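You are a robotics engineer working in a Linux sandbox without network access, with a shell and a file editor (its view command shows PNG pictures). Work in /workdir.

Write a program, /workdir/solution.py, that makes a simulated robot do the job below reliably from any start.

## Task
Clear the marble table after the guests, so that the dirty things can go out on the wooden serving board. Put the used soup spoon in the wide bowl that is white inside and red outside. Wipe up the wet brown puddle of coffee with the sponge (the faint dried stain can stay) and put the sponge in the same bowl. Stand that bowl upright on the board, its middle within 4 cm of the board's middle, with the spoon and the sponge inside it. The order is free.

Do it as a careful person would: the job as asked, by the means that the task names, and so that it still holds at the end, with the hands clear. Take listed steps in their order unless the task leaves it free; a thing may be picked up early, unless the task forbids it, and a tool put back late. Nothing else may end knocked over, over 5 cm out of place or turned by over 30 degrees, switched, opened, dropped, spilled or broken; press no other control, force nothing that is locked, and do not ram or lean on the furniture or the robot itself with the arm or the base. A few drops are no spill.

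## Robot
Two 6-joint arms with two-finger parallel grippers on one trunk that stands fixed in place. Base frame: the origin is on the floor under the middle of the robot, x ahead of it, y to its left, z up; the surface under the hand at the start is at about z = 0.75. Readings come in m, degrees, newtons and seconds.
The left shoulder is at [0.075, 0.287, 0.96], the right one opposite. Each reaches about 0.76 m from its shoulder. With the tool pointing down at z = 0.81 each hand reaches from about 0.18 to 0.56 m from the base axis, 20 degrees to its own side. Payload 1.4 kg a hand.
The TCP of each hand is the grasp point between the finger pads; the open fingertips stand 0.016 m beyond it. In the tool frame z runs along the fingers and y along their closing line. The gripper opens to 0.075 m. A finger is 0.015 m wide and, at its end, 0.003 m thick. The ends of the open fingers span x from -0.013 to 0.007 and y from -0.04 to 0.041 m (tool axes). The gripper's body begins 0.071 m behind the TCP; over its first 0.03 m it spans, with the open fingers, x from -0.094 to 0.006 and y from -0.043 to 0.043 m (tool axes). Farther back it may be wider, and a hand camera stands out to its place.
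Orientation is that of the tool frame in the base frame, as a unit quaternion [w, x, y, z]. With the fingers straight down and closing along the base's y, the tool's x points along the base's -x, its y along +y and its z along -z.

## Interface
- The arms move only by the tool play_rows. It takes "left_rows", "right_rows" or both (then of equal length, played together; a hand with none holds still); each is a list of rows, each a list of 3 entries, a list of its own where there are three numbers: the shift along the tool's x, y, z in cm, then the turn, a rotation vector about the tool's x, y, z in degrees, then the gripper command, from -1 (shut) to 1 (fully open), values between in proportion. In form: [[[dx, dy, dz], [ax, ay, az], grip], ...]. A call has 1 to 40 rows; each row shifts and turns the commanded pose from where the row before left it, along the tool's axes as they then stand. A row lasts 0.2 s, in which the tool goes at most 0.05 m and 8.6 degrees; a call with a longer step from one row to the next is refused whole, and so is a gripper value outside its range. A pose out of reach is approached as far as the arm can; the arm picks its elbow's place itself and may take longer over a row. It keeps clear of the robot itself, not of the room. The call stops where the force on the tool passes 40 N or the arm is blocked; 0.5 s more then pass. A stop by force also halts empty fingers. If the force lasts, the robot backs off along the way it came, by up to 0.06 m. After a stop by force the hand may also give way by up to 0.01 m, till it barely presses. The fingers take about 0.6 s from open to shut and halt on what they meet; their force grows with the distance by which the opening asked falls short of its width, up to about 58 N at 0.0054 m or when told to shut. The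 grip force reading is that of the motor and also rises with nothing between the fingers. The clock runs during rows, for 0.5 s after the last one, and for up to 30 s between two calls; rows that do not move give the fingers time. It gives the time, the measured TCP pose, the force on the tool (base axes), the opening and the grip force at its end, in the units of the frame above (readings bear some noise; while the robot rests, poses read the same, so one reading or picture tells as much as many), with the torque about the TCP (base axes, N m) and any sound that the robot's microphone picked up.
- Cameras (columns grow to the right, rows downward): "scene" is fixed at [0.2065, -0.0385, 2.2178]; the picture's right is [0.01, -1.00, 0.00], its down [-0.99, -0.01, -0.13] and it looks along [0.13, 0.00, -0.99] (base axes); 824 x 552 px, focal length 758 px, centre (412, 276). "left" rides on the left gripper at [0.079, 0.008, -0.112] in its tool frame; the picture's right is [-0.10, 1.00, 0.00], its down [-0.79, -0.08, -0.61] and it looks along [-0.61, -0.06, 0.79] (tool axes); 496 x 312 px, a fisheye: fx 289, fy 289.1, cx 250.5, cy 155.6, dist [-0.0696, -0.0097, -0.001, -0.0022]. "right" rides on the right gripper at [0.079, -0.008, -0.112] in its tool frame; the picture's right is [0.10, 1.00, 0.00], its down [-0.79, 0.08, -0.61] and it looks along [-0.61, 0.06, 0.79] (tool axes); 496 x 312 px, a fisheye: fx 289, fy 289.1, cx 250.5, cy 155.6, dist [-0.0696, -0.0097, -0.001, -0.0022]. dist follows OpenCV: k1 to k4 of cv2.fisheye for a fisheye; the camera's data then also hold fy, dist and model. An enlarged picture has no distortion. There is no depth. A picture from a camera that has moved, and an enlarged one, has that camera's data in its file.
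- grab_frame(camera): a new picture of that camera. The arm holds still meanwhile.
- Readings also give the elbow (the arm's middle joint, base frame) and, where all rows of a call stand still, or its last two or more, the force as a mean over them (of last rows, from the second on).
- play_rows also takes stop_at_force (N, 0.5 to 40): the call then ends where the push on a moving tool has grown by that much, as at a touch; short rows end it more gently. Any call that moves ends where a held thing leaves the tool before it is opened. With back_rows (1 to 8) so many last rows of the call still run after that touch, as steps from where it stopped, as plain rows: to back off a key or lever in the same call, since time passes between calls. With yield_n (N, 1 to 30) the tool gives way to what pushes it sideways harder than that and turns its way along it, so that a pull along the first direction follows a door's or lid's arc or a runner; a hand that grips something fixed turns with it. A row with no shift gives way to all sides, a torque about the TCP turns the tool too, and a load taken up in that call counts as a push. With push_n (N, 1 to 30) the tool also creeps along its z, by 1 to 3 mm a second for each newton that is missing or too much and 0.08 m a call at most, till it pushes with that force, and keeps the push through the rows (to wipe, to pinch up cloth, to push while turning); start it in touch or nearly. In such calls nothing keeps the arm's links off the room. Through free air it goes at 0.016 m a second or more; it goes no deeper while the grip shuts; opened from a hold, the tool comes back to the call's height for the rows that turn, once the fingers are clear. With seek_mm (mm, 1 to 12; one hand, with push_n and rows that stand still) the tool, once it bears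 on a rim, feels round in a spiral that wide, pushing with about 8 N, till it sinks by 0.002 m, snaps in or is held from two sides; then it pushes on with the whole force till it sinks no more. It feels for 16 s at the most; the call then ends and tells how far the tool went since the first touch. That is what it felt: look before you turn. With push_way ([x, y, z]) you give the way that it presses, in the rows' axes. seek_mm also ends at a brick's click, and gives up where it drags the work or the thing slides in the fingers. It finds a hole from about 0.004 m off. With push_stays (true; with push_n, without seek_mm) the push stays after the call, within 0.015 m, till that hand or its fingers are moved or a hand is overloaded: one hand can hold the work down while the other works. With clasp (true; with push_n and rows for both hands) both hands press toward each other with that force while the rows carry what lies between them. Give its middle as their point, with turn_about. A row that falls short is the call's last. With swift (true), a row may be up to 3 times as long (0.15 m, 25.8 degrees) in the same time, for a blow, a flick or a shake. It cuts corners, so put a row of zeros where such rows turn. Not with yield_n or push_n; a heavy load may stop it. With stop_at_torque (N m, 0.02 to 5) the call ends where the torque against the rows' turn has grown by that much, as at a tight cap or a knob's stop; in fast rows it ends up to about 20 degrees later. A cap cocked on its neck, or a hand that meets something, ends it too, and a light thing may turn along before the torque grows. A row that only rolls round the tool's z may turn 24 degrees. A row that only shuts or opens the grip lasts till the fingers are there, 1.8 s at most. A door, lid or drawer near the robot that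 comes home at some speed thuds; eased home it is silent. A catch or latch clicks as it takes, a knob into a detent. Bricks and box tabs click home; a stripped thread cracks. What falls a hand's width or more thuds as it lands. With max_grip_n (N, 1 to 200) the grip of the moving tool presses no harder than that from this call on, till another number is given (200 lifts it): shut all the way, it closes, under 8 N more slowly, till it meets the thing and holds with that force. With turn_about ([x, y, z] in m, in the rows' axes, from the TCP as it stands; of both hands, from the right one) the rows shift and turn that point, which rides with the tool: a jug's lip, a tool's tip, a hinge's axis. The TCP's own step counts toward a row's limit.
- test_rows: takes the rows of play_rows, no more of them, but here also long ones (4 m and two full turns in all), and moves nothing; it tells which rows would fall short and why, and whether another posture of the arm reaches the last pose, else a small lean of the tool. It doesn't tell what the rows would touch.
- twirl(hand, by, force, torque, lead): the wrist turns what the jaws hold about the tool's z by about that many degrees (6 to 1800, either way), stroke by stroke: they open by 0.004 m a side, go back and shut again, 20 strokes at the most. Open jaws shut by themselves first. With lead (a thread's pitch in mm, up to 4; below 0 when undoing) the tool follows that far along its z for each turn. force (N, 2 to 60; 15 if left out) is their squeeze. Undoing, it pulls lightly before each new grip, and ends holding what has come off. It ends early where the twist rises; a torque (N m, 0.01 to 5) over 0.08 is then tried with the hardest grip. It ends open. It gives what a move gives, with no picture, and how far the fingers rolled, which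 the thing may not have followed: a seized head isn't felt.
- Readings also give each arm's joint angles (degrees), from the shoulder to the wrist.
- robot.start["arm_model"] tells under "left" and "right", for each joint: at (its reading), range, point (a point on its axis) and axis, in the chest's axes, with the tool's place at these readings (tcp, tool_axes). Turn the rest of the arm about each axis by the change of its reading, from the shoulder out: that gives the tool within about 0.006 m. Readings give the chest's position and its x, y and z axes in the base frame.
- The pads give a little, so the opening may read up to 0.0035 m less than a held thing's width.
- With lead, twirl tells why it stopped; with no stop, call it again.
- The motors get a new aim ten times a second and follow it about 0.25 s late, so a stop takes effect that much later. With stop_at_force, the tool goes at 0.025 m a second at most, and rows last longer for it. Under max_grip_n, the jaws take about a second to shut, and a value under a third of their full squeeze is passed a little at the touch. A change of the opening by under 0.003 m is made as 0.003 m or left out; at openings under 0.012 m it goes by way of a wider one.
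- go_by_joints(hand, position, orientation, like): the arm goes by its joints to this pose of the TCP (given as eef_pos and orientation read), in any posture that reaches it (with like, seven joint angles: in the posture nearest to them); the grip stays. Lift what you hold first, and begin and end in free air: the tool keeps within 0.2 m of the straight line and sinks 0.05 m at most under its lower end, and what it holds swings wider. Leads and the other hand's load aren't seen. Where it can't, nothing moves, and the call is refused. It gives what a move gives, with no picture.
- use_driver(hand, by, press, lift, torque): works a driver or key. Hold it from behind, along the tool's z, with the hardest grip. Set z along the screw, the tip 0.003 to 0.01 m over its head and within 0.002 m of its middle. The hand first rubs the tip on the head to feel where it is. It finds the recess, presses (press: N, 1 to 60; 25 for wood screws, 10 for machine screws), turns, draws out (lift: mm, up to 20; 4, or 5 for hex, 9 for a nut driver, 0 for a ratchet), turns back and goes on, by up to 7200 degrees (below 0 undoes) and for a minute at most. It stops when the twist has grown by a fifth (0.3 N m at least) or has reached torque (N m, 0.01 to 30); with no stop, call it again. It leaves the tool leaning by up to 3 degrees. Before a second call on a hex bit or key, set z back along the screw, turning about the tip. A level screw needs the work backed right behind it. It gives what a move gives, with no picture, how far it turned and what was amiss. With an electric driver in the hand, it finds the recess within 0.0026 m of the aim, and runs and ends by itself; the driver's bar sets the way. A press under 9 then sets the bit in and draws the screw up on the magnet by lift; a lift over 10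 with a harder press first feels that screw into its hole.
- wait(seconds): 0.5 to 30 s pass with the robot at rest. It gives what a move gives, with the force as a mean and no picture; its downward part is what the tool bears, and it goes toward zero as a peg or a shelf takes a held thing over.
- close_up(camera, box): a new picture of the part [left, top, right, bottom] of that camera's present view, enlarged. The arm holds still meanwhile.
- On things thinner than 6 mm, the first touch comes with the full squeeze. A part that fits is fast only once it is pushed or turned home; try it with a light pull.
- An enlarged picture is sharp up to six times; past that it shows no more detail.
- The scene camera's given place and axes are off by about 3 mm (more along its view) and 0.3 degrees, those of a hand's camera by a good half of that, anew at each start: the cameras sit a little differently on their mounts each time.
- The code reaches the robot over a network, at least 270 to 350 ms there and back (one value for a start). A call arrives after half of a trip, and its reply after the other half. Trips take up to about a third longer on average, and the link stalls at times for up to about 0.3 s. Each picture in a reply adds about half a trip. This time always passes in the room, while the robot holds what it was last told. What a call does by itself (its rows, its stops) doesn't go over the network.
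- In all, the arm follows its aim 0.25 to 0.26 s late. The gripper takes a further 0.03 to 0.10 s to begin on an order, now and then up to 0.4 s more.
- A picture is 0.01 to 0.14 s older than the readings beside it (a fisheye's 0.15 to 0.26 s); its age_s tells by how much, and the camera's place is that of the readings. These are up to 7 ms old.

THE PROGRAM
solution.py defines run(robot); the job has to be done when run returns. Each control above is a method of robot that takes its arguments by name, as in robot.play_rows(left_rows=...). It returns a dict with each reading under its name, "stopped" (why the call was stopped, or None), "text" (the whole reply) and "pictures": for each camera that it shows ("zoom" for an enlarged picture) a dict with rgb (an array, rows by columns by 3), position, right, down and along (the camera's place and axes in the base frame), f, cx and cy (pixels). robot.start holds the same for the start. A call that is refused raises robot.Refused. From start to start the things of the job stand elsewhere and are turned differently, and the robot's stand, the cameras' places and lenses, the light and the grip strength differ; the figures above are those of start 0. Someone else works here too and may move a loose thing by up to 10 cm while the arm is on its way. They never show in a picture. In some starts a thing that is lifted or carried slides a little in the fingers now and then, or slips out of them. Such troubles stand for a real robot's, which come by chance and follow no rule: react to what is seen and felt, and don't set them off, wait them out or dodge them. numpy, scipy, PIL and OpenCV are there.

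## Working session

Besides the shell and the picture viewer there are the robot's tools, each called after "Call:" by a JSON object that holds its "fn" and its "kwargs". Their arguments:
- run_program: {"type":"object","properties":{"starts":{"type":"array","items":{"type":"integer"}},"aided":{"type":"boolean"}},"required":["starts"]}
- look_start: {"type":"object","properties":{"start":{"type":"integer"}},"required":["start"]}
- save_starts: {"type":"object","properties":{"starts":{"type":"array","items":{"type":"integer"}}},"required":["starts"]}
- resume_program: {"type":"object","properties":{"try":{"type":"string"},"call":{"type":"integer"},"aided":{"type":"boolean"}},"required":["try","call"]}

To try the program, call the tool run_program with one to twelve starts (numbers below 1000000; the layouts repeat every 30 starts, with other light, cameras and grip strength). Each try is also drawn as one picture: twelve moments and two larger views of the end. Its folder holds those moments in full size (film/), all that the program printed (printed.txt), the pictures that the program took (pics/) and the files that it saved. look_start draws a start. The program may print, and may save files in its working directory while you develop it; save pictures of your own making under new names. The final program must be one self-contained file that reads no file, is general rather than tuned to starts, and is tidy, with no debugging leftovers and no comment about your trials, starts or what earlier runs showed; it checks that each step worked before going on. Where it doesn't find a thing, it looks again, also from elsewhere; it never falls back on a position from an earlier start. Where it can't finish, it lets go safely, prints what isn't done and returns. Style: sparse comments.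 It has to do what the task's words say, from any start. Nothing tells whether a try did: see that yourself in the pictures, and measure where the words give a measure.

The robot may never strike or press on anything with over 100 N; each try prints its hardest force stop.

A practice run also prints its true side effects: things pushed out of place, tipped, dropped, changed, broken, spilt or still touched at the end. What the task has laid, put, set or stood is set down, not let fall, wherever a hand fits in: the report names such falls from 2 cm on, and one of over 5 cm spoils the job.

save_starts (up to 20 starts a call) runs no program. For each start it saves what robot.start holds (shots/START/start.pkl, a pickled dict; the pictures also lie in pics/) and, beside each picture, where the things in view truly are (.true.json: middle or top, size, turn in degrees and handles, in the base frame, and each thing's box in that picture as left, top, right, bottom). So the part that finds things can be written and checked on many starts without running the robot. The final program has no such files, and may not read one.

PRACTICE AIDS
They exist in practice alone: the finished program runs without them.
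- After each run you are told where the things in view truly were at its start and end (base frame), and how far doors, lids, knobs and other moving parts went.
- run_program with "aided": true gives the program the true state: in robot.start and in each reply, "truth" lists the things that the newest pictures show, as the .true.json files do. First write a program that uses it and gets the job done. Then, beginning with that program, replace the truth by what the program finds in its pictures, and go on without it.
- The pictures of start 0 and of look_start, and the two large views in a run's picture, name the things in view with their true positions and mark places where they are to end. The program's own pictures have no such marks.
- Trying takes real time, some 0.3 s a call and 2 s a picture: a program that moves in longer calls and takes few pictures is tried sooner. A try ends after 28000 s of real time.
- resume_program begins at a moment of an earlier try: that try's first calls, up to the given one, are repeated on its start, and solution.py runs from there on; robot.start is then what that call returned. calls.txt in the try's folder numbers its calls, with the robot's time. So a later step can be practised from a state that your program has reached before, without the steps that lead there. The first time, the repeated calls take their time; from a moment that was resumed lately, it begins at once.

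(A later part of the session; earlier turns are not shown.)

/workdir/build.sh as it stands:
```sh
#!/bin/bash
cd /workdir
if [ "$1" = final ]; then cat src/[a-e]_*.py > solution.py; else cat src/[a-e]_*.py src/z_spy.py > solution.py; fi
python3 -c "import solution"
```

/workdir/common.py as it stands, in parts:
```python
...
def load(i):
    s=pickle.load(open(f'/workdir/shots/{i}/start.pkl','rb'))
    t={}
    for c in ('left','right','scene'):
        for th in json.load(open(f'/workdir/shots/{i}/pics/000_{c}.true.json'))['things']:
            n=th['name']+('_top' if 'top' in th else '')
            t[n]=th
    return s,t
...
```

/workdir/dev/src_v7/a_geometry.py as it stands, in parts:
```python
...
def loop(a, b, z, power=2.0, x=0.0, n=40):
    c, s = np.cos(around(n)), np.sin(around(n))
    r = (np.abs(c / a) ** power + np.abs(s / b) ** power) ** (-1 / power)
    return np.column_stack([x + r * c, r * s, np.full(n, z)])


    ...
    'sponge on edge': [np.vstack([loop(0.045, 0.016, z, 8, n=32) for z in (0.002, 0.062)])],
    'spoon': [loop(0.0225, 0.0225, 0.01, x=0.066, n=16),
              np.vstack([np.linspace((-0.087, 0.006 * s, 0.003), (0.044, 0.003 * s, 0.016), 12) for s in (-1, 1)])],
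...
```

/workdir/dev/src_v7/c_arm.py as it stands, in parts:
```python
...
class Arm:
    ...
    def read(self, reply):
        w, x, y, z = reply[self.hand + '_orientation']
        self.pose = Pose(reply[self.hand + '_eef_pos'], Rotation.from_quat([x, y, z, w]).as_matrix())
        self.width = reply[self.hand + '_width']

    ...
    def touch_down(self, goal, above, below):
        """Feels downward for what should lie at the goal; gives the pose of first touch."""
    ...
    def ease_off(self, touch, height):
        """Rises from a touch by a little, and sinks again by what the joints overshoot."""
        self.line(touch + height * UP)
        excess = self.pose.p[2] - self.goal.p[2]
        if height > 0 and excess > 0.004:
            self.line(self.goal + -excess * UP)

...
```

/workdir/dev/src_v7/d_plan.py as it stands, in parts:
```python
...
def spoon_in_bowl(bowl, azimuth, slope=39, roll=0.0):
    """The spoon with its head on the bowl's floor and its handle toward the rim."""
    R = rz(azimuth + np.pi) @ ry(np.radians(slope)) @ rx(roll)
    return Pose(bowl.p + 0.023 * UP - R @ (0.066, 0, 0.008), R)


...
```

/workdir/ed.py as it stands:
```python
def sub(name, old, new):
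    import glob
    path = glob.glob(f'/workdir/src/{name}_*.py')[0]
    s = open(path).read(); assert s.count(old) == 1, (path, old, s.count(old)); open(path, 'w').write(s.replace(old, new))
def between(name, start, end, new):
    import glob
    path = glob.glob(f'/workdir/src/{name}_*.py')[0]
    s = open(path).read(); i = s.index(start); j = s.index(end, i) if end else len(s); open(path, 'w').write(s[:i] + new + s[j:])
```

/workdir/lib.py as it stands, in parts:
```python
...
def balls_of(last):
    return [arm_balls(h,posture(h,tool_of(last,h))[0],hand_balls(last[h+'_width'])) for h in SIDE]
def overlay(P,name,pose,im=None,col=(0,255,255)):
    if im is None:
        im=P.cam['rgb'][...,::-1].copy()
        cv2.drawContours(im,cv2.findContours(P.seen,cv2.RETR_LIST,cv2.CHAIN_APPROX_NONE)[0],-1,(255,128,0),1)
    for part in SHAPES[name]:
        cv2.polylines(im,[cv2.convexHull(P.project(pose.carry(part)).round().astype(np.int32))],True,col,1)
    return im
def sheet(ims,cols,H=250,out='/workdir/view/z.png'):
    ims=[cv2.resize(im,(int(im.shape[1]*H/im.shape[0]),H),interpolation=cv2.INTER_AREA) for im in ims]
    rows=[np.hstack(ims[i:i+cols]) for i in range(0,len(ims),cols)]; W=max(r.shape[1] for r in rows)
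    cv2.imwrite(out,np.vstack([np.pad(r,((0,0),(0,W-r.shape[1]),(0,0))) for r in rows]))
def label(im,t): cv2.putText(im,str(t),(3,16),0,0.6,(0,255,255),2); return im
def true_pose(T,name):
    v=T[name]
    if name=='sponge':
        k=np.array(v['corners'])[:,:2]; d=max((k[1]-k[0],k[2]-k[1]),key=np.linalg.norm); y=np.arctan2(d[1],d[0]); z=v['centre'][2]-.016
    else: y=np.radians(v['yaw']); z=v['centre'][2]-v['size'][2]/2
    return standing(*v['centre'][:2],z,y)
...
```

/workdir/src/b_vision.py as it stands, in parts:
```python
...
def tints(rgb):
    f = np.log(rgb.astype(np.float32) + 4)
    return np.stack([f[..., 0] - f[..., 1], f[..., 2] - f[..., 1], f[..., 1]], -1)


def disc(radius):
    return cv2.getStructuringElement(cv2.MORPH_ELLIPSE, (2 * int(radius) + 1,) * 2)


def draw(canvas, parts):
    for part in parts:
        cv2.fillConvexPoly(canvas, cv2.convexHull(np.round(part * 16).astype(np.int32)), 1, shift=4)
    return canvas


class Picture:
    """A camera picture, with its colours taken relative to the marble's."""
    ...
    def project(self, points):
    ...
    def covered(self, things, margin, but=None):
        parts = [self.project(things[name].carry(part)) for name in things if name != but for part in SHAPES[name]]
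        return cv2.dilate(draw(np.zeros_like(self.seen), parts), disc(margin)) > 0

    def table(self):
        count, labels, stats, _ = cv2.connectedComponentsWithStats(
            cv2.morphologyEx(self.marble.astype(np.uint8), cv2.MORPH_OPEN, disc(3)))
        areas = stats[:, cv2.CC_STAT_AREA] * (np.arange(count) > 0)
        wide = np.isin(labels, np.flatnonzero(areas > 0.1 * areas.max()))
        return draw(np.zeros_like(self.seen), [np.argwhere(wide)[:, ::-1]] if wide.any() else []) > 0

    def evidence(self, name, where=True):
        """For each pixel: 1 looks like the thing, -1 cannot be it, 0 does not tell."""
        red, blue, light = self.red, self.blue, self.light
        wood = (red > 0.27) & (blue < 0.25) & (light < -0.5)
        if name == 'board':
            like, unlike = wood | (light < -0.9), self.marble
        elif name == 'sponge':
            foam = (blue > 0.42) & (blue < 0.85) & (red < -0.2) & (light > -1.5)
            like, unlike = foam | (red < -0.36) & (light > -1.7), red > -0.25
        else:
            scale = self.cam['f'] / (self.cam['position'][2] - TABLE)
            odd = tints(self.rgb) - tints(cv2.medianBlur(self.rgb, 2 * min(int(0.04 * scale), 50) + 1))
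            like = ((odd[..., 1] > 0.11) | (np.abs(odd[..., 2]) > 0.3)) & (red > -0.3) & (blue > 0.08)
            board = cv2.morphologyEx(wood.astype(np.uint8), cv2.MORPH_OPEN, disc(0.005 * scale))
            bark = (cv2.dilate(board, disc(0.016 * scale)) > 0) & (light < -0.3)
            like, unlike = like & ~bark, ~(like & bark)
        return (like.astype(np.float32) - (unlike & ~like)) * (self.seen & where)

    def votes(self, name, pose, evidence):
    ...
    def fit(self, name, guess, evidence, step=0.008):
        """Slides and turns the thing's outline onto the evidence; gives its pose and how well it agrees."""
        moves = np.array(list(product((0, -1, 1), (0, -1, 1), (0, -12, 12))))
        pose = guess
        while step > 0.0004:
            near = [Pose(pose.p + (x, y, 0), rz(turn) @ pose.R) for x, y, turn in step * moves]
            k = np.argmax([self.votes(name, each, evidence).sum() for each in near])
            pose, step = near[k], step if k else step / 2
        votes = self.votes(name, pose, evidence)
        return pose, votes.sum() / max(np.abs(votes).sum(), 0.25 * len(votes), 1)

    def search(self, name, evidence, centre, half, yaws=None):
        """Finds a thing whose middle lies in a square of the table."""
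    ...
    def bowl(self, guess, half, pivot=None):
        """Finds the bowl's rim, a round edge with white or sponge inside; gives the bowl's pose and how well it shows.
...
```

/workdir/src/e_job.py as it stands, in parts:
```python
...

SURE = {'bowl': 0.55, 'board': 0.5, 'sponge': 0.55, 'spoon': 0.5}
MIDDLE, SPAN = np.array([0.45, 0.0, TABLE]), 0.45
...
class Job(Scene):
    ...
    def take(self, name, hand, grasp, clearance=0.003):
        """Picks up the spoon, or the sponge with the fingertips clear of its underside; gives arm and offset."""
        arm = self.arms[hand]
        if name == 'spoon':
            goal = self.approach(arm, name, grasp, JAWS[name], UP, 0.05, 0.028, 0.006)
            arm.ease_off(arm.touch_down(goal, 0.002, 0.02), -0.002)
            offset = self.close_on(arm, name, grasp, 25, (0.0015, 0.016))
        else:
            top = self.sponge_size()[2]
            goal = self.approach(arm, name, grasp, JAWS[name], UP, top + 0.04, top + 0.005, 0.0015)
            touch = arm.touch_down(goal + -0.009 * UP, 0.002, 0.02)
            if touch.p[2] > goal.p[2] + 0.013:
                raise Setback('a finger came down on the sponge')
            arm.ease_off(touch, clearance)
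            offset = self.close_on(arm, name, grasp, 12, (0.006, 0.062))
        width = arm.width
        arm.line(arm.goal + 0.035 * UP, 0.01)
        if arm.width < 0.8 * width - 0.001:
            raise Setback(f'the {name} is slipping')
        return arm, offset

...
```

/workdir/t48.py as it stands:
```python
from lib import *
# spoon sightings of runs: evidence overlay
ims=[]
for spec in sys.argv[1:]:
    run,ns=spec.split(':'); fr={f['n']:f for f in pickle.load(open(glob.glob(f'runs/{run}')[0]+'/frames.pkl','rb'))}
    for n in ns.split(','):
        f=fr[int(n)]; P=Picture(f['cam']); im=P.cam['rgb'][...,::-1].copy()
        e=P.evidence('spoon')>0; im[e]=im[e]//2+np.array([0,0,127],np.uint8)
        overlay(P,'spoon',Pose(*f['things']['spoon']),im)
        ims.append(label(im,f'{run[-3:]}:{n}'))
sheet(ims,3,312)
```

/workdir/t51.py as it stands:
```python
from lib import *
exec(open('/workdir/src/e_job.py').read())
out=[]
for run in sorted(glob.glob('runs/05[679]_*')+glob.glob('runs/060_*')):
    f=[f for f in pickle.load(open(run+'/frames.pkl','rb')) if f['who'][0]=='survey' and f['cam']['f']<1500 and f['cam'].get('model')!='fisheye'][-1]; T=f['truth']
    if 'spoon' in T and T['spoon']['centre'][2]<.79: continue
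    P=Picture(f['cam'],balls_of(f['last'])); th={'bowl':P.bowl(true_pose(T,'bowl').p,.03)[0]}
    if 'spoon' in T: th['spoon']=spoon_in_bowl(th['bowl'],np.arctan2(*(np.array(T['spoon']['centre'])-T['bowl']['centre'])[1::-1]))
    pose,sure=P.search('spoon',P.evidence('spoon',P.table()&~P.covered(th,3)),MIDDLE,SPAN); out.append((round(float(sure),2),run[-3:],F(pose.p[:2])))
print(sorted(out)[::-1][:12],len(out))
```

View /workdir/view/z.png

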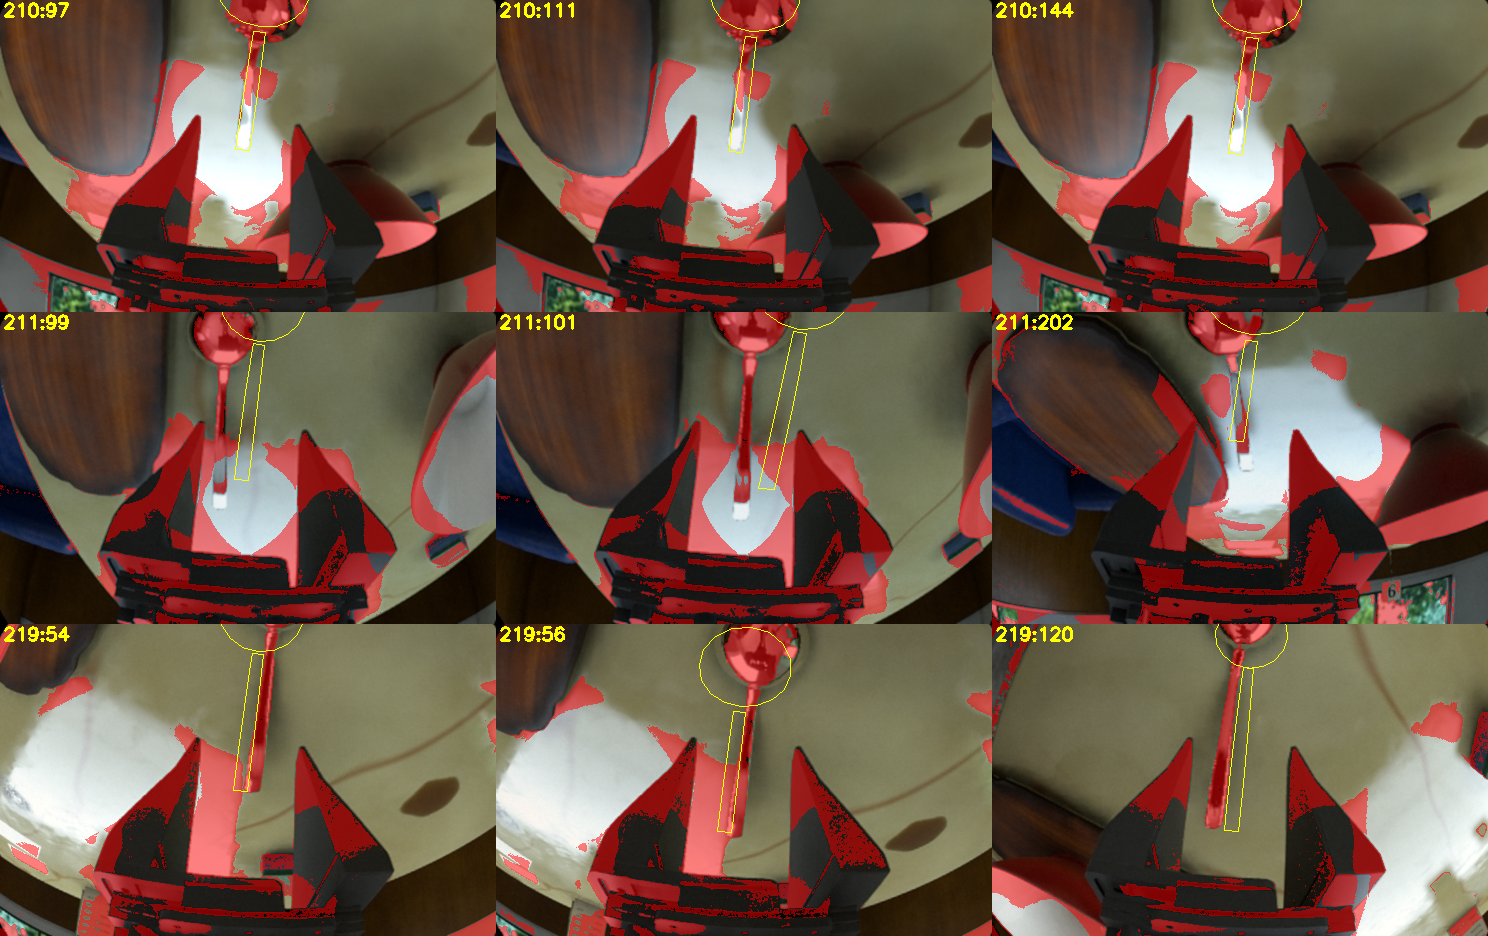

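```bash
cd /workdir && cat > /tmp/p.py <<'E'
from ed import *
sub('b','''            odd = tints(self.rgb) - tints(cv2.medianBlur(self.rgb, 2 * min(int(0.04 * scale), 50) + 1))
            like = ((odd[..., 1] > 0.11) | (np.abs(odd[..., 2]) > 0.3)) & (red > -0.3) & (blue > 0.08)
            board = cv2.morphologyEx(wood.astype(np.uint8), cv2.MORPH_OPEN, disc(0.005 * scale))
            bark = (cv2.dilate(board, disc(0.016 * scale)) > 0) & (light < -0.3)
            like, unlike = like & ~bark, ~(like & bark)
''','''            odd, fine = (tints(self.rgb) - tints(cv2.medianBlur(self.rgb, 2 * min(int(size * scale), 50) + 1))
                         for size in (0.04, 0.012))
            steel = ((odd[..., 1] > 0.11) | (np.abs(odd[..., 2]) > 0.3)) & (red > -0.3) & (blue > 0.08)
            bark = wide_parts(wood, 0.005 * scale, 0.016 * scale) & (light < -0.3)
            glare = wide_parts((blue > 0.08) & (light > 0.1), 0.014 * scale, 0.02 * scale)
            like = np.where(glare, np.abs(fine[..., 2]) > 0.12, steel) & ~bark
            unlike = ~glare & ~(steel & bark)
''')
sub('b','''def draw(canvas, parts):''','''def wide_parts(mask, radius, grown):
    return cv2.dilate(cv2.morphologyEx(mask.astype(np.uint8), cv2.MORPH_OPEN, disc(radius)), disc(grown - radius)) > 0


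def draw(canvas, parts):''')
E
cp src/b_vision.py /tmp/b_before.py; python3 /tmp/p.py 2>&1 || PYTHONPATH=. python3 /tmp/p.py; python3 t48.py 060_start210:97,111,144 060_start211:99,101,202 060_start219:54,56,120
```

```text
(no output)
```

View /workdir/view/z.png

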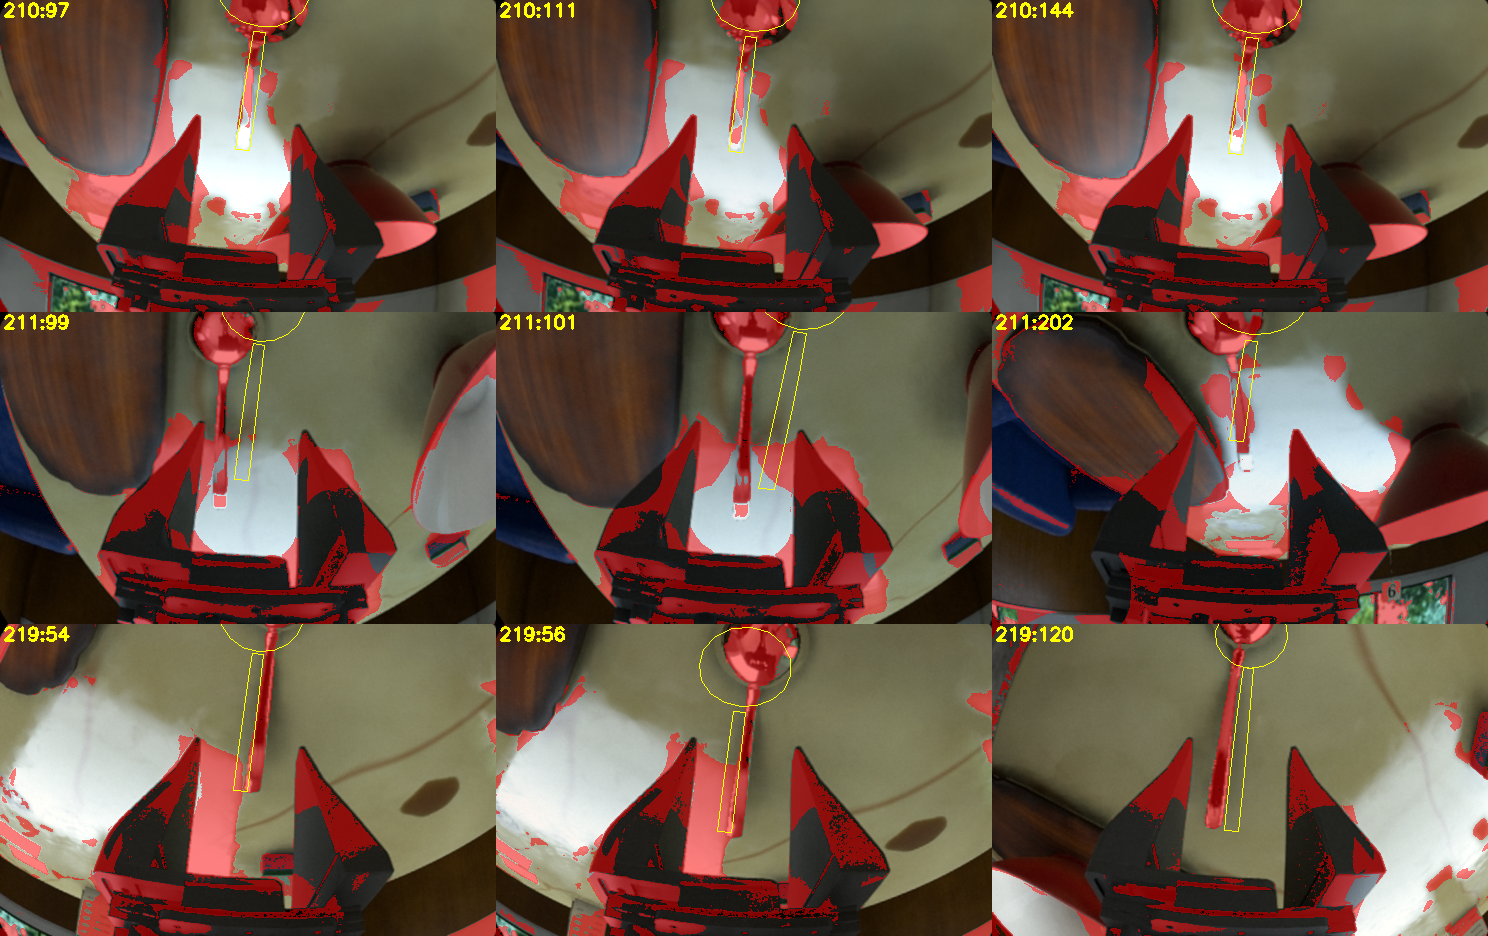

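```bash
cd /workdir && cat > /tmp/p.py <<'E'
from ed import *
sub('b','''            glare = wide_parts((blue > 0.08) & (light > 0.1), 0.014 * scale, 0.02 * scale)
            like = np.where(glare, np.abs(fine[..., 2]) > 0.12, steel) & ~bark
            unlike = ~glare & ~(steel & bark)
''','''            glare = wide_parts((blue > 0.08) & (light > -0.15), 0.008 * scale, 0.012 * scale)
            like = np.where(glare, np.abs(fine[..., 2]) > 0.12, steel) & ~bark
            unlike = ~glare & ~(steel & bark)
''')
E
PYTHONPATH=. python3 /tmp/p.py; python3 t48.py 060_start210:97,111,144 060_start211:99,101,202 060_start219:54,56,120
```

```text
(no output)
```

View /workdir/view/z.png

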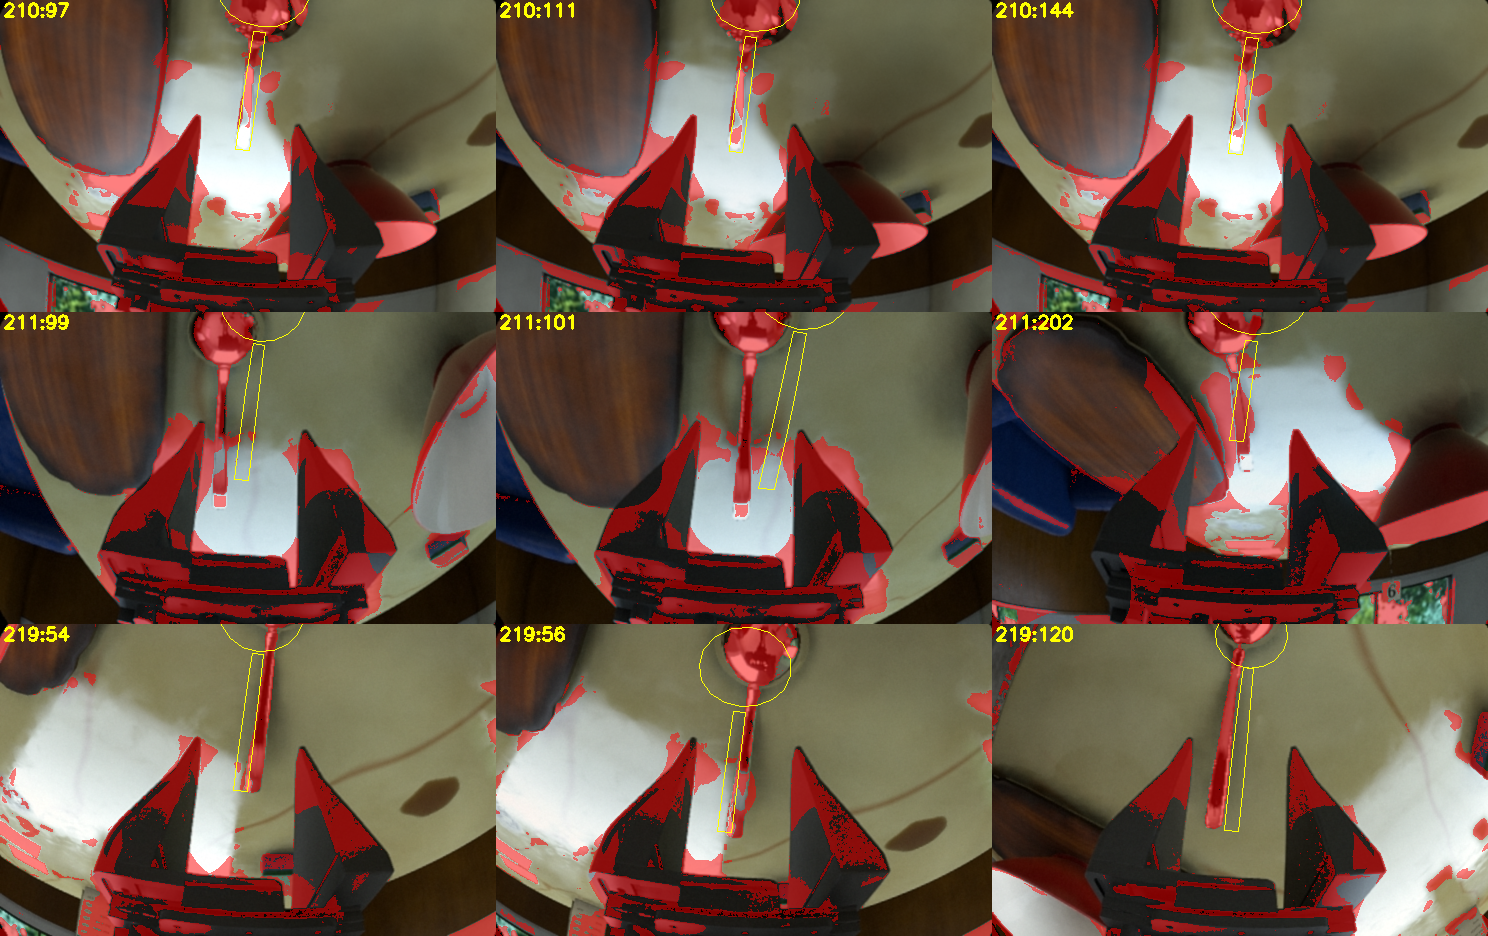

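```bash
cd /workdir && sed -i 's/for size in (0.04, 0.012))/for size in (0.04, 0.009))/' src/b_vision.py && (python3 t50.py h > /tmp/h.txt & python3 t50.py s > /tmp/s.txt; wait); cat /tmp/h.txt /tmp/s.txt
```

```text
047_133:34 diff [-40 3] shift [27 -31] sure 0.82->0.87 True
057_169:70 diff [-44 12] shift [-13 -1] sure 0.59->0.87 True
057_169:72 diff [-45 2] shift [-25 7] sure 0.66->0.73 True
057_169:74 diff [48 -0] shift [7 5] sure 0.62->0.58 True
057_181:34 diff [-0 -0] shift [25 66] sure -0.29->-0.29 False
059_185:33 diff [-80 -61] shift [70 -34] sure 0.95->0.77 True
060_210:32 diff [0 -0] shift [6 86] sure 0.59->0.59 True
060_210:41 diff [-0 0] shift [-3 6] sure 0.84->0.84 True
060_210:43 diff [0 0] shift [-2 1] sure 0.73->0.73 True
060_210:97 diff [-22 -55] shift [-5 2] sure 0.68->0.78 True
060_210:99 diff [-59 -66] shift [-4 -23] sure 0.84->0.90 True
060_210:111 diff [55 -65] shift [-5 2] sure 0.17->0.80 True
060_210:113 diff [-54 -7] shift [22 7] sure 0.07->0.07 False
060_210:122 diff [55 -63] shift [-5 2] sure 0.16->0.81 True
060_210:124 diff [-53 -6] shift [23 9] sure 0.05->0.05 False
060_210:133 diff [57 -63] shift [-5 2] sure 0.13->0.79 True
060_210:135 diff [1 -1] shift [26 8] sure -0.15->0.03 False
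060_210:144 diff [-20 -57] shift [-5 1] sure 0.68->0.77 True
060_210:146 diff [-23 -1] shift [40 -6] sure 0.85->0.98 True
060_210:148 diff [10 -0] shift [43 -20] sure 0.32->0.37 True
060_211:54 diff [0 -1] shift [-11 2] sure 0.80->0.80 True
060_211:56 diff [-0 0] shift [-1 -0] sure 0.84->0.84 True
060_211:99 diff [2 -1] shift [-14 18] sure 0.42->0.52 True
060_211:101 diff [-1 0] shift [4 1] sure 0.59->0.65 True
060_211:117 diff [-0 -1] shift [-14 20] sure 0.49->0.55 True
060_211:119 diff [1 0] shift [2 1] sure 0.56->0.64 True
060_211:145 diff [-15 -47] shift [-13 8] sure -0.01->0.68 True
060_211:202 diff [-45 -60] shift [-8 5] sure 0.85->0.70 True
060_211:204 diff [-0 2] shift [26 -16] sure 0.34->0.40 True
060_211:206 diff [-0 -0] shift [28 -5] sure 0.36->0.36 True
060_211:274 diff [-18 -50] shift [-10 11] sure 0.74->0.74 True
060_211:276 diff [-55 -32] shift [-16 -25] sure 0.58->0.84 True
060_211:278 diff [0 -0] shift [28 -3] sure 0.56->0.56 True
060_211:293 diff [-17 -51] shift [-10 10] sure 0.73->0.75 True
060_211:295 diff [-56 -33] shift [-16 -23] sure 0.54->0.88 True
060_211:297 diff [1 -1] shift [28 -3] sure 0.48->0.48 True
060_212:51 diff [-36 -1] shift [-17 -0] sure 0.74->0.78 True
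060_213:55 diff [-46 -2] shift [-13 1] sure 0.52->0.82 True
sure pct [-0.29  0.37  0.58  0.74]
060_211:67 [516 -136 750] err [-3 1] 0 0.48 tilt 178
060_211:91 [517 -135 750] err [-3 0] 0 0.41 tilt 178
060_211:137 [411 -147 750] err [-8 1] -1 0.41 tilt 178
060_211:174 [411 -147 750] err [-8 1] -1 0.42 tilt 178
060_211:335 [411 -147 750] err [-8 1] -1 0.36 tilt 178
060_211:357 [411 -145 750] err [-8 -1] 0 0.4 tilt 178
060_211:384 [407 -146 750] err [-3 -0] -1 0.42 tilt 178
060_219:46 [456 -62 750] err [-1 0] 4 0.49 tilt 178
060_219:112 [419 -42 750] err [-0 -0] -2 0.46 tilt 178
[[0.07 0.08 0.03 0.7 ]
 [1.16 1.07 0.94 0.86]
 [3.   2.35 1.91 0.94]]
```

View /workdir/view/z.png

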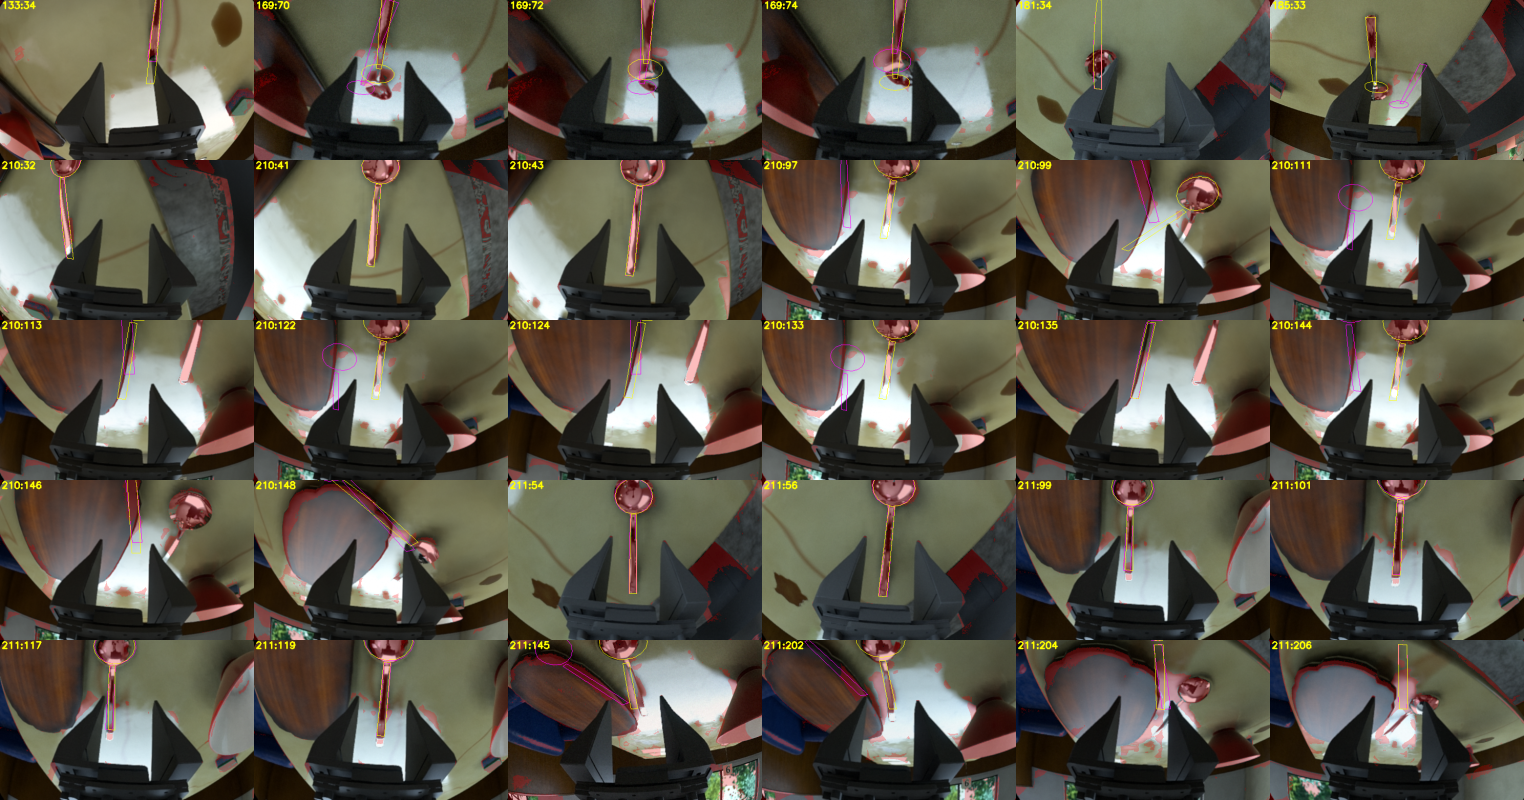

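```bash
cd /workdir && python3 t51.py; cat > t52.py <<'E'
from lib import *
hand,scene=pickle.load(open('spoons.pkl','rb')); ims=[]
for d in scene:
    if d['T']['spoon']['tilt']>90 or len(ims)<2:
        P=Picture(d['cam'],balls_of(d['last'])); t=true_pose(d['T'],'spoon'); x,y=P.project(t.p).astype(int)
        im=P.cam['rgb'][...,::-1].copy(); e=P.evidence('spoon'); im2=im.copy(); im2[e>0]=(0,0,255); im2[e==0]=(255,0,0)
        ims+= [label(cv2.resize(i[y-60:y+60,x-60:x+60],(360,360),interpolation=cv2.INTER_NEAREST),d['tag']) for i in (im,im2)]
sheet(ims[:12],6,250)
E
python3 t52.py
```

```text
[(0.65, '219', '[866 395]'), (0.65, '153', '[529 -310]'), (0.55, '189', '[505 -343]'), (0.5, '162', '[769 -57]'), (0.46, '157', '[483 -358]'), (0.35, '165', '[558 -275]'), (0.34, '216', '[633 -252]'), (0.33, '156', '[676 -129]'), (0.32, '192', '[715 -33]'), (0.31, '195', '[621 -275]'), (0.26, '168', '[653 -300]'), (0.24, '190', '[412 -294]')] 43
```

View /workdir/view/z.png

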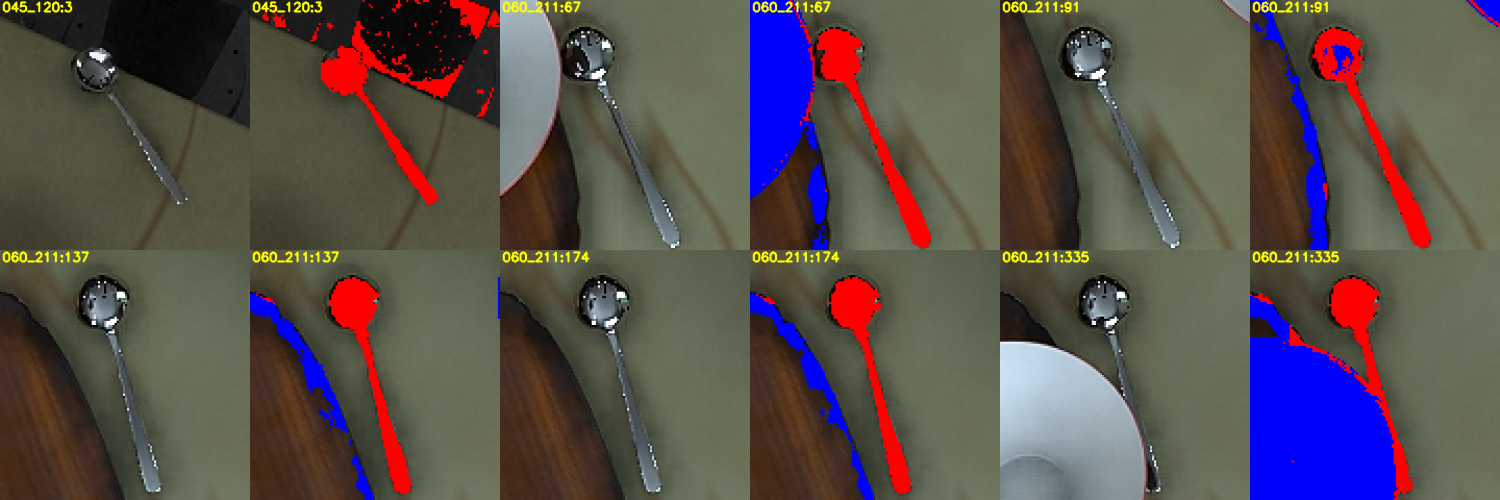

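```bash
cd /workdir && cat > t53.py <<'E'
from lib import *
exec(open('/workdir/src/e_job.py').read())
ims=[]
for tag in sys.argv[1:]:
    run=sorted(glob.glob(f'runs/05[679]_start{tag}')+glob.glob(f'runs/060_start{tag}'))[-1]
    f=[f for f in pickle.load(open(run+'/frames.pkl','rb')) if f['who'][0]=='survey' and f['cam']['f']<1500 and f['cam'].get('model')!='fisheye'][-1]; T=f['truth']
    P=Picture(f['cam'],balls_of(f['last'])); th={'bowl':P.bowl(true_pose(T,'bowl').p,.03)[0]}
    if 'spoon' in T: th['spoon']=spoon_in_bowl(th['bowl'],np.arctan2(*(np.array(T['spoon']['centre'])-T['bowl']['centre'])[1::-1]))
    e=P.evidence('spoon',P.table()&~P.covered(th,3))
    pose,sure=P.search('spoon',e,MIDDLE,SPAN); x,y=P.project(pose.p).astype(int)
    im=P.cam['rgb'][...,::-1].copy(); im2=im.copy(); im2[e>0]=(0,0,255); im2[e==0]//=3; overlay(P,'spoon',pose,im2)
    ims+= [label(cv2.resize(np.pad(i,((80,80),(80,80),(0,0)))[y:y+160,x:x+160],(320,320),interpolation=cv2.INTER_NEAREST),f'{tag} {sure:.2f}') for i in (im,im2)]
sheet(ims[:12],6,250)
E
python3 t53.py 219 153 189 162 157 165; python3 - <<'E'
import pickle
hand,scene=pickle.load(open('/workdir/spoons.pkl','rb'))
for d in scene[:1]+[d for d in scene if d['T']['spoon']['tilt']>90][:2]: print(d['tag'],d['T']['spoon'])
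E
grep -n -A22 '^#97' runs/060_start211/printed.txt | cut -c1-170; grep -n -A16 '^#52' runs/060_start219/printed.txt | cut -c1-170
```

```text
045_120:3 {'name': 'soup spoon', 'centre': [0.303, 0.024, 0.759], 'size': [0.177, 0.045, 0.018], 'yaw': -121.0, 'tilt': 0, 'foot_top_z': [0.75, 0.768], 'handles': [[0.316, 0.045, 0.759]]}
060_211:67 {'name': 'soup spoon', 'centre': [0.51, -0.133, 0.76], 'size': [0.177, 0.045, 0.018], 'yaw': -175.0, 'tilt': 178, 'foot_top_z': [0.747, 0.772], 'handles': [[0.535, -0.131, 0.761]]}
060_211:91 {'name': 'soup spoon', 'centre': [0.51, -0.133, 0.76], 'size': [0.177, 0.045, 0.018], 'yaw': -175.0, 'tilt': 178, 'foot_top_z': [0.747, 0.772], 'handles': [[0.535, -0.131, 0.761]]}
129:#97 212s r _drop<travel p[485 -115 847] err[1 1 1] rot[0.0 -0.2 0.1] F[5 1 0] w50.4 g0 
130-#98 213s r _drop<line p[482 -115 817] err[-1 1 0] rot[-0.1 -0.4 0.1] F[1 -0 2] w50.4 g0 
131-#99 pic right sight
132-   found [510 -131 750] yaw -174 shift [19 -17] sure 0.42
133-#100 215s r _drop<line p[504 -133 794] err[1 -0 -1] rot[0.5 0.0 -0.1] F[-6 -2 -0] w50.4 g0 
134-#101 pic right sight
135-   found [505 -133 750] yaw -171 shift [-5 -2] sure 0.59
136-#102 218s r _drop<line p[497 -137 770] err[-0 -2 1] rot[-0.3 0.3 -0.1] F[2 1 2] w50.4 g0 
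137-#103 219s r _drop<line p[497 -136 768] err[-0 -1 5] rot[-0.2 0.3 -0.0] F[-3 -2 4] w50.4 g0 
138-#104 220s r _drop<line p[497 -136 768] err[-0 -2 11] rot[-0.3 0.3 -0.1] F[-3 -2 6] w50.4 g0 
139-#105 221s r _drop<line p[498 -135 770] err[1 -1 5] rot[-0.0 0.2 0.1] F[-0 -1 1] w50.4 g0 
140-#106 224s r _drop<jaws p[500 -135 772] err[2 -0 6] rot[0.2 -0.1 0.1] F[-0 0 0] w0.0 g9 
141-the fingers missed the spoon
142-#107 226s r _drop<recover p[486 -138 843] err[-1 -1 -2] rot[0.0 0.7 0.2] F[1 -1 -2] w0.0 g10 
143-#108 230s r _drop<travel p[199 -450 1000] err[-1 -0 0] rot[-0.0 -0.1 0.0] F[3 -3 2] w0.0 g10 
144-#109 pic scene survey spoon[510 -134 760]t178y-175
145-#110 pic zoom look_into_bowl
146-#111 235s l _drop<travel p[272 145 1012] err[2 -5 -3] rot[-1.1 -0.3 0.0] F[-5 4 -4] w75.0 g0 
147-#112 pic left survey
148-#113 238s l _drop<travel p[198 449 1000] err[-2 -1 -0] rot[0.3 -0.1 0.2] F[-0 -0 -1] w75.0 g0 
149-#114 pic zoom survey
150-== survey {'bowl': ('[434 48 750]', 0), 'board': ('[448 -250 750]', 2), 'sponge': ('[694 260 750]', 63), 'spoon': ('[491 -113 750]', -171)} in  coffee 4634 sponge 
151-   bowl:1.55 board:0.93 bowl:1.42 handle:0.01 sponge:0.00 edge:0.00 sponge:1.00 edge:0.97 spoon:0.48 spoon:0.64 
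72:#52 106s r _drop<travel p[465 -64 845] err[-0 1 -2] rot[0.3 0.5 0.1] F[-10 -6 -0] w50.3 g0 
73-#53 107s r _drop<line p[465 -64 817] err[-0 1 0] rot[0.5 0.2 -0.0] F[0 0 2] w50.3 g0 
74-#54 pic right sight
75-   found [452 -64 750] yaw -149 shift [-20 -3] sure 0.78
76-#55 108s r _drop<line p[443 -71 790] err[-2 -2 -5] rot[-0.6 0.9 0.2] F[1 2 -2] w50.3 g0 
77-#56 pic right sight
78-   found [451 -67 750] yaw -148 shift [-1 -3] sure 0.54
79-#57 111s r _drop<line p[448 -71 774] err[3 1 5] rot[0.4 -1.0 -0.1] F[0 1 2] w50.3 g0 
80-#58 112s r _drop<line p[447 -71 767] err[3 1 5] rot[0.4 -0.9 -0.1] F[-2 -0 2] w50.3 g0 
81-#59 113s r _drop<line p[447 -71 766] err[3 1 9] rot[0.4 -0.9 -0.1] F[-1 0 3] w50.3 g0 
82-#60 114s r _drop<line p[447 -71 765] err[3 1 15] rot[0.5 -0.7 -0.1] F[-2 -0 6] w50.3 g0 
83-#61 116s r _drop<line p[446 -72 767] err[2 -0 4] rot[0.3 -0.3 -0.1] F[1 2 -2] w50.3 g0 
84-#62 119s r _drop<jaws p[449 -71 770] err[4 1 6] rot[0.5 -0.7 -0.2] F[-1 -0 0] w0.0 g7 
85-the fingers missed the spoon
86-#63 121s r _drop<recover p[439 -77 846] err[4 0 4] rot[0.3 -0.5 -0.2] F[-0 -0 -2] w0.0 g6 
87-#64 124s r _drop<travel p[201 -450 1001] err[1 -0 1] rot[-0.5 0.1 -0.3] F[0 0 -0] w0.0 g7 
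88-#65 pic scene survey spoon[459 -59 760]t178y-146
```

View /workdir/view/z.png

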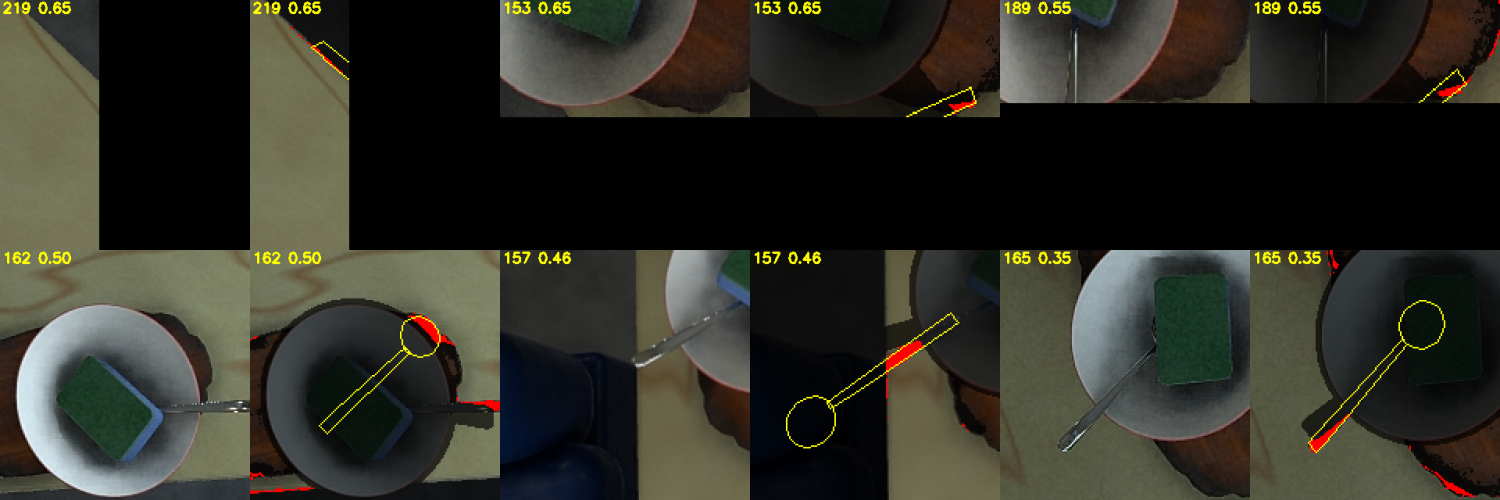

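```bash
cd /workdir && cat > /tmp/p.py <<'E'
from ed import *
sub('b','''        return pose, votes.sum() / max(np.abs(votes).sum(), 0.25 * len(votes), 1)''','''        return pose, votes.sum() / max(np.abs(votes).sum(), (0.6 if name == 'spoon' else 0.25) * len(votes), 1)''')
sub('a','loop(0.0225, 0.0225, 0.01, x=0.066, n=16)','loop(0.0205, 0.0205, 0.01, x=0.066, n=16)')
sub('e',"'spoon': 0.5}","'spoon': 0.4}")
sub('e',"            arm.ease_off(arm.touch_down(goal, 0.002, 0.02), -0.002)\n","            arm.touch_down(goal, 0.002, 0.02)\n")
E
PYTHONPATH=. python3 /tmp/p.py; ./build.sh; (python3 t51.py > /tmp/n.txt & python3 t50.py s > /tmp/s.txt; wait); cat /tmp/n.txt /tmp/s.txt; python3 t50.py h | grep -v '^060_21[01]'
```

```text
[(0.27, '189', '[502 -336]'), (0.27, '153', '[529 -310]'), (0.22, '162', '[762 -55]'), (0.21, '157', '[483 -358]'), (0.16, '216', '[633 -252]'), (0.16, '165', '[558 -275]'), (0.15, '156', '[676 -129]'), (0.14, '195', '[621 -275]'), (0.14, '192', '[723 -43]'), (0.12, '168', '[653 -300]'), (0.11, '190', '[412 -294]'), (0.11, '150', '[257 392]')] 43
057_182:11 [316 -29 750] err [1 -2] -1 0.62 tilt 0
060_211:67 [518 -135 750] err [-5 1] 0 0.56 tilt 178
060_211:91 [518 -135 750] err [-4 0] 0 0.54 tilt 178
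060_211:137 [408 -146 750] err [-5 0] -1 0.54 tilt 178
060_211:174 [408 -146 750] err [-4 -0] -1 0.55 tilt 178
060_211:335 [407 -147 750] err [-4 1] -1 0.54 tilt 178
060_211:357 [409 -145 750] err [-6 -1] 0 0.58 tilt 178
060_211:384 [408 -146 750] err [-5 0] -1 0.55 tilt 178
060_219:46 [459 -60 750] err [-4 -0] 4 0.62 tilt 178
060_219:112 [421 -46 750] err [-5 -0] -2 0.58 tilt 178
[[0.12 0.03 0.03 0.71]
 [1.39 1.11 0.69 0.87]
 [3.47 2.41 1.72 0.95]]
047_133:34 diff [-40 3] shift [27 -31] sure 0.82->0.87 True
056_163:35 diff [-14 0] shift [-4 -1] sure 0.69->0.71 True
057_169:70 diff [-44 13] shift [-13 -0] sure 0.59->0.90 True
057_169:72 diff [-53 3] shift [-34 7] sure 0.66->0.76 True
057_169:74 diff [45 0] shift [4 4] sure 0.62->0.60 True
057_181:34 diff [-2 2] shift [25 67] sure -0.29->-0.28 False
059_185:33 diff [-80 -61] shift [70 -34] sure 0.95->0.80 True
060_212:51 diff [-35 -1] shift [-16 -1] sure 0.74->0.81 True
060_213:55 diff [-45 -2] shift [-13 1] sure 0.52->0.84 True
sure pct [-0.28  0.4   0.62  0.75]
```

Call:
{"fn": "resume_program", "kwargs": {"try": "060_start211", "call": 108, "aided": true}}

```text
start 211: the program ran to its end; ended at 718 s after 277 calls; force stops 0; side effects: none; picture: runs/061_start211/film.png
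truly, at the start (base frame, m): soup spoon middle [0.352, 0.027, 0.759], turned -54.0 degrees; noodle bowl middle [0.628, 0.006, 0.792], turned 126.0 degrees; sponge middle [0.688, 0.264, 0.766]; wooden serving board top [0.446, -0.249, 0.768], turned 2.0 degrees; wooden serving board middle [0.446, -0.249, 0.759], turned 2.0 degrees
truly, at the end (base frame, m): soup spoon middle [0.503, -0.232, 0.83], turned -170.0 degrees; noodle bowl middle [0.446, -0.241, 0.81], turned 123.0 degrees; sponge middle [0.443, -0.241, 0.823]; wooden serving board top [0.446, -0.25, 0.768], turned 2.0 degrees; wooden serving board middle [0.446, -0.25, 0.759], turned 2.0 degrees
........................................................................................................................................................................................................................................................................................................................................................................................................................................................................................................................................................................................................................................................................................................................................................................................................................................................................................................................................................................................................................................................................................................................................................................................................................................................................................................................................................................................................................................................................................................................................................................................................................................................................................................................................................................................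...........................................................................................................................................................................................................................................................................................................................................................................................................................................................................................................................................................................................................................................................................................................................................................................................................
```

Call:
{"fn": "resume_program", "kwargs": {"try": "060_start219", "call": 64, "aided": true}}

```text
start 219: the program ran to its end; ended at 390 s after 163 calls; force stops 0; side effects: none; picture: runs/062_start219/film.png
truly, at the start (base frame, m): soup spoon middle [0.391, -0.006, 0.759], turned -79.0 degrees; noodle bowl middle [0.54, -0.02, 0.792], turned 180.0 degrees; sponge middle [0.654, 0.158, 0.766]; wooden serving board top [0.404, -0.256, 0.768], turned 12.0 degrees; wooden serving board middle [0.404, -0.256, 0.759], turned 12.0 degrees
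truly, at the end (base frame, m): soup spoon middle [0.453, -0.269, 0.825], turned 169.0 degrees; noodle bowl middle [0.405, -0.259, 0.81], turned 169.0 degrees; sponge middle [0.399, -0.253, 0.823]; wooden serving board top [0.404, -0.256, 0.768], turned 12.0 degrees; wooden serving board middle [0.404, -0.256, 0.759], turned 12.0 degrees
.........................................................................................................................................................................................................................................................................................................................................................................................................................................................................................................................................................................................................................................................................................................................................................................................................................................................................................................................................................................................................................................................................................................................................................................................................................................................................................................................................................................................................................................................................................................................................................................................................................................................................................................................................................................................................................................................................................................................................................................................................................................................................................................................................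..........................................................................................................................................................................................................................................................................................................................................................................................................................................................
```

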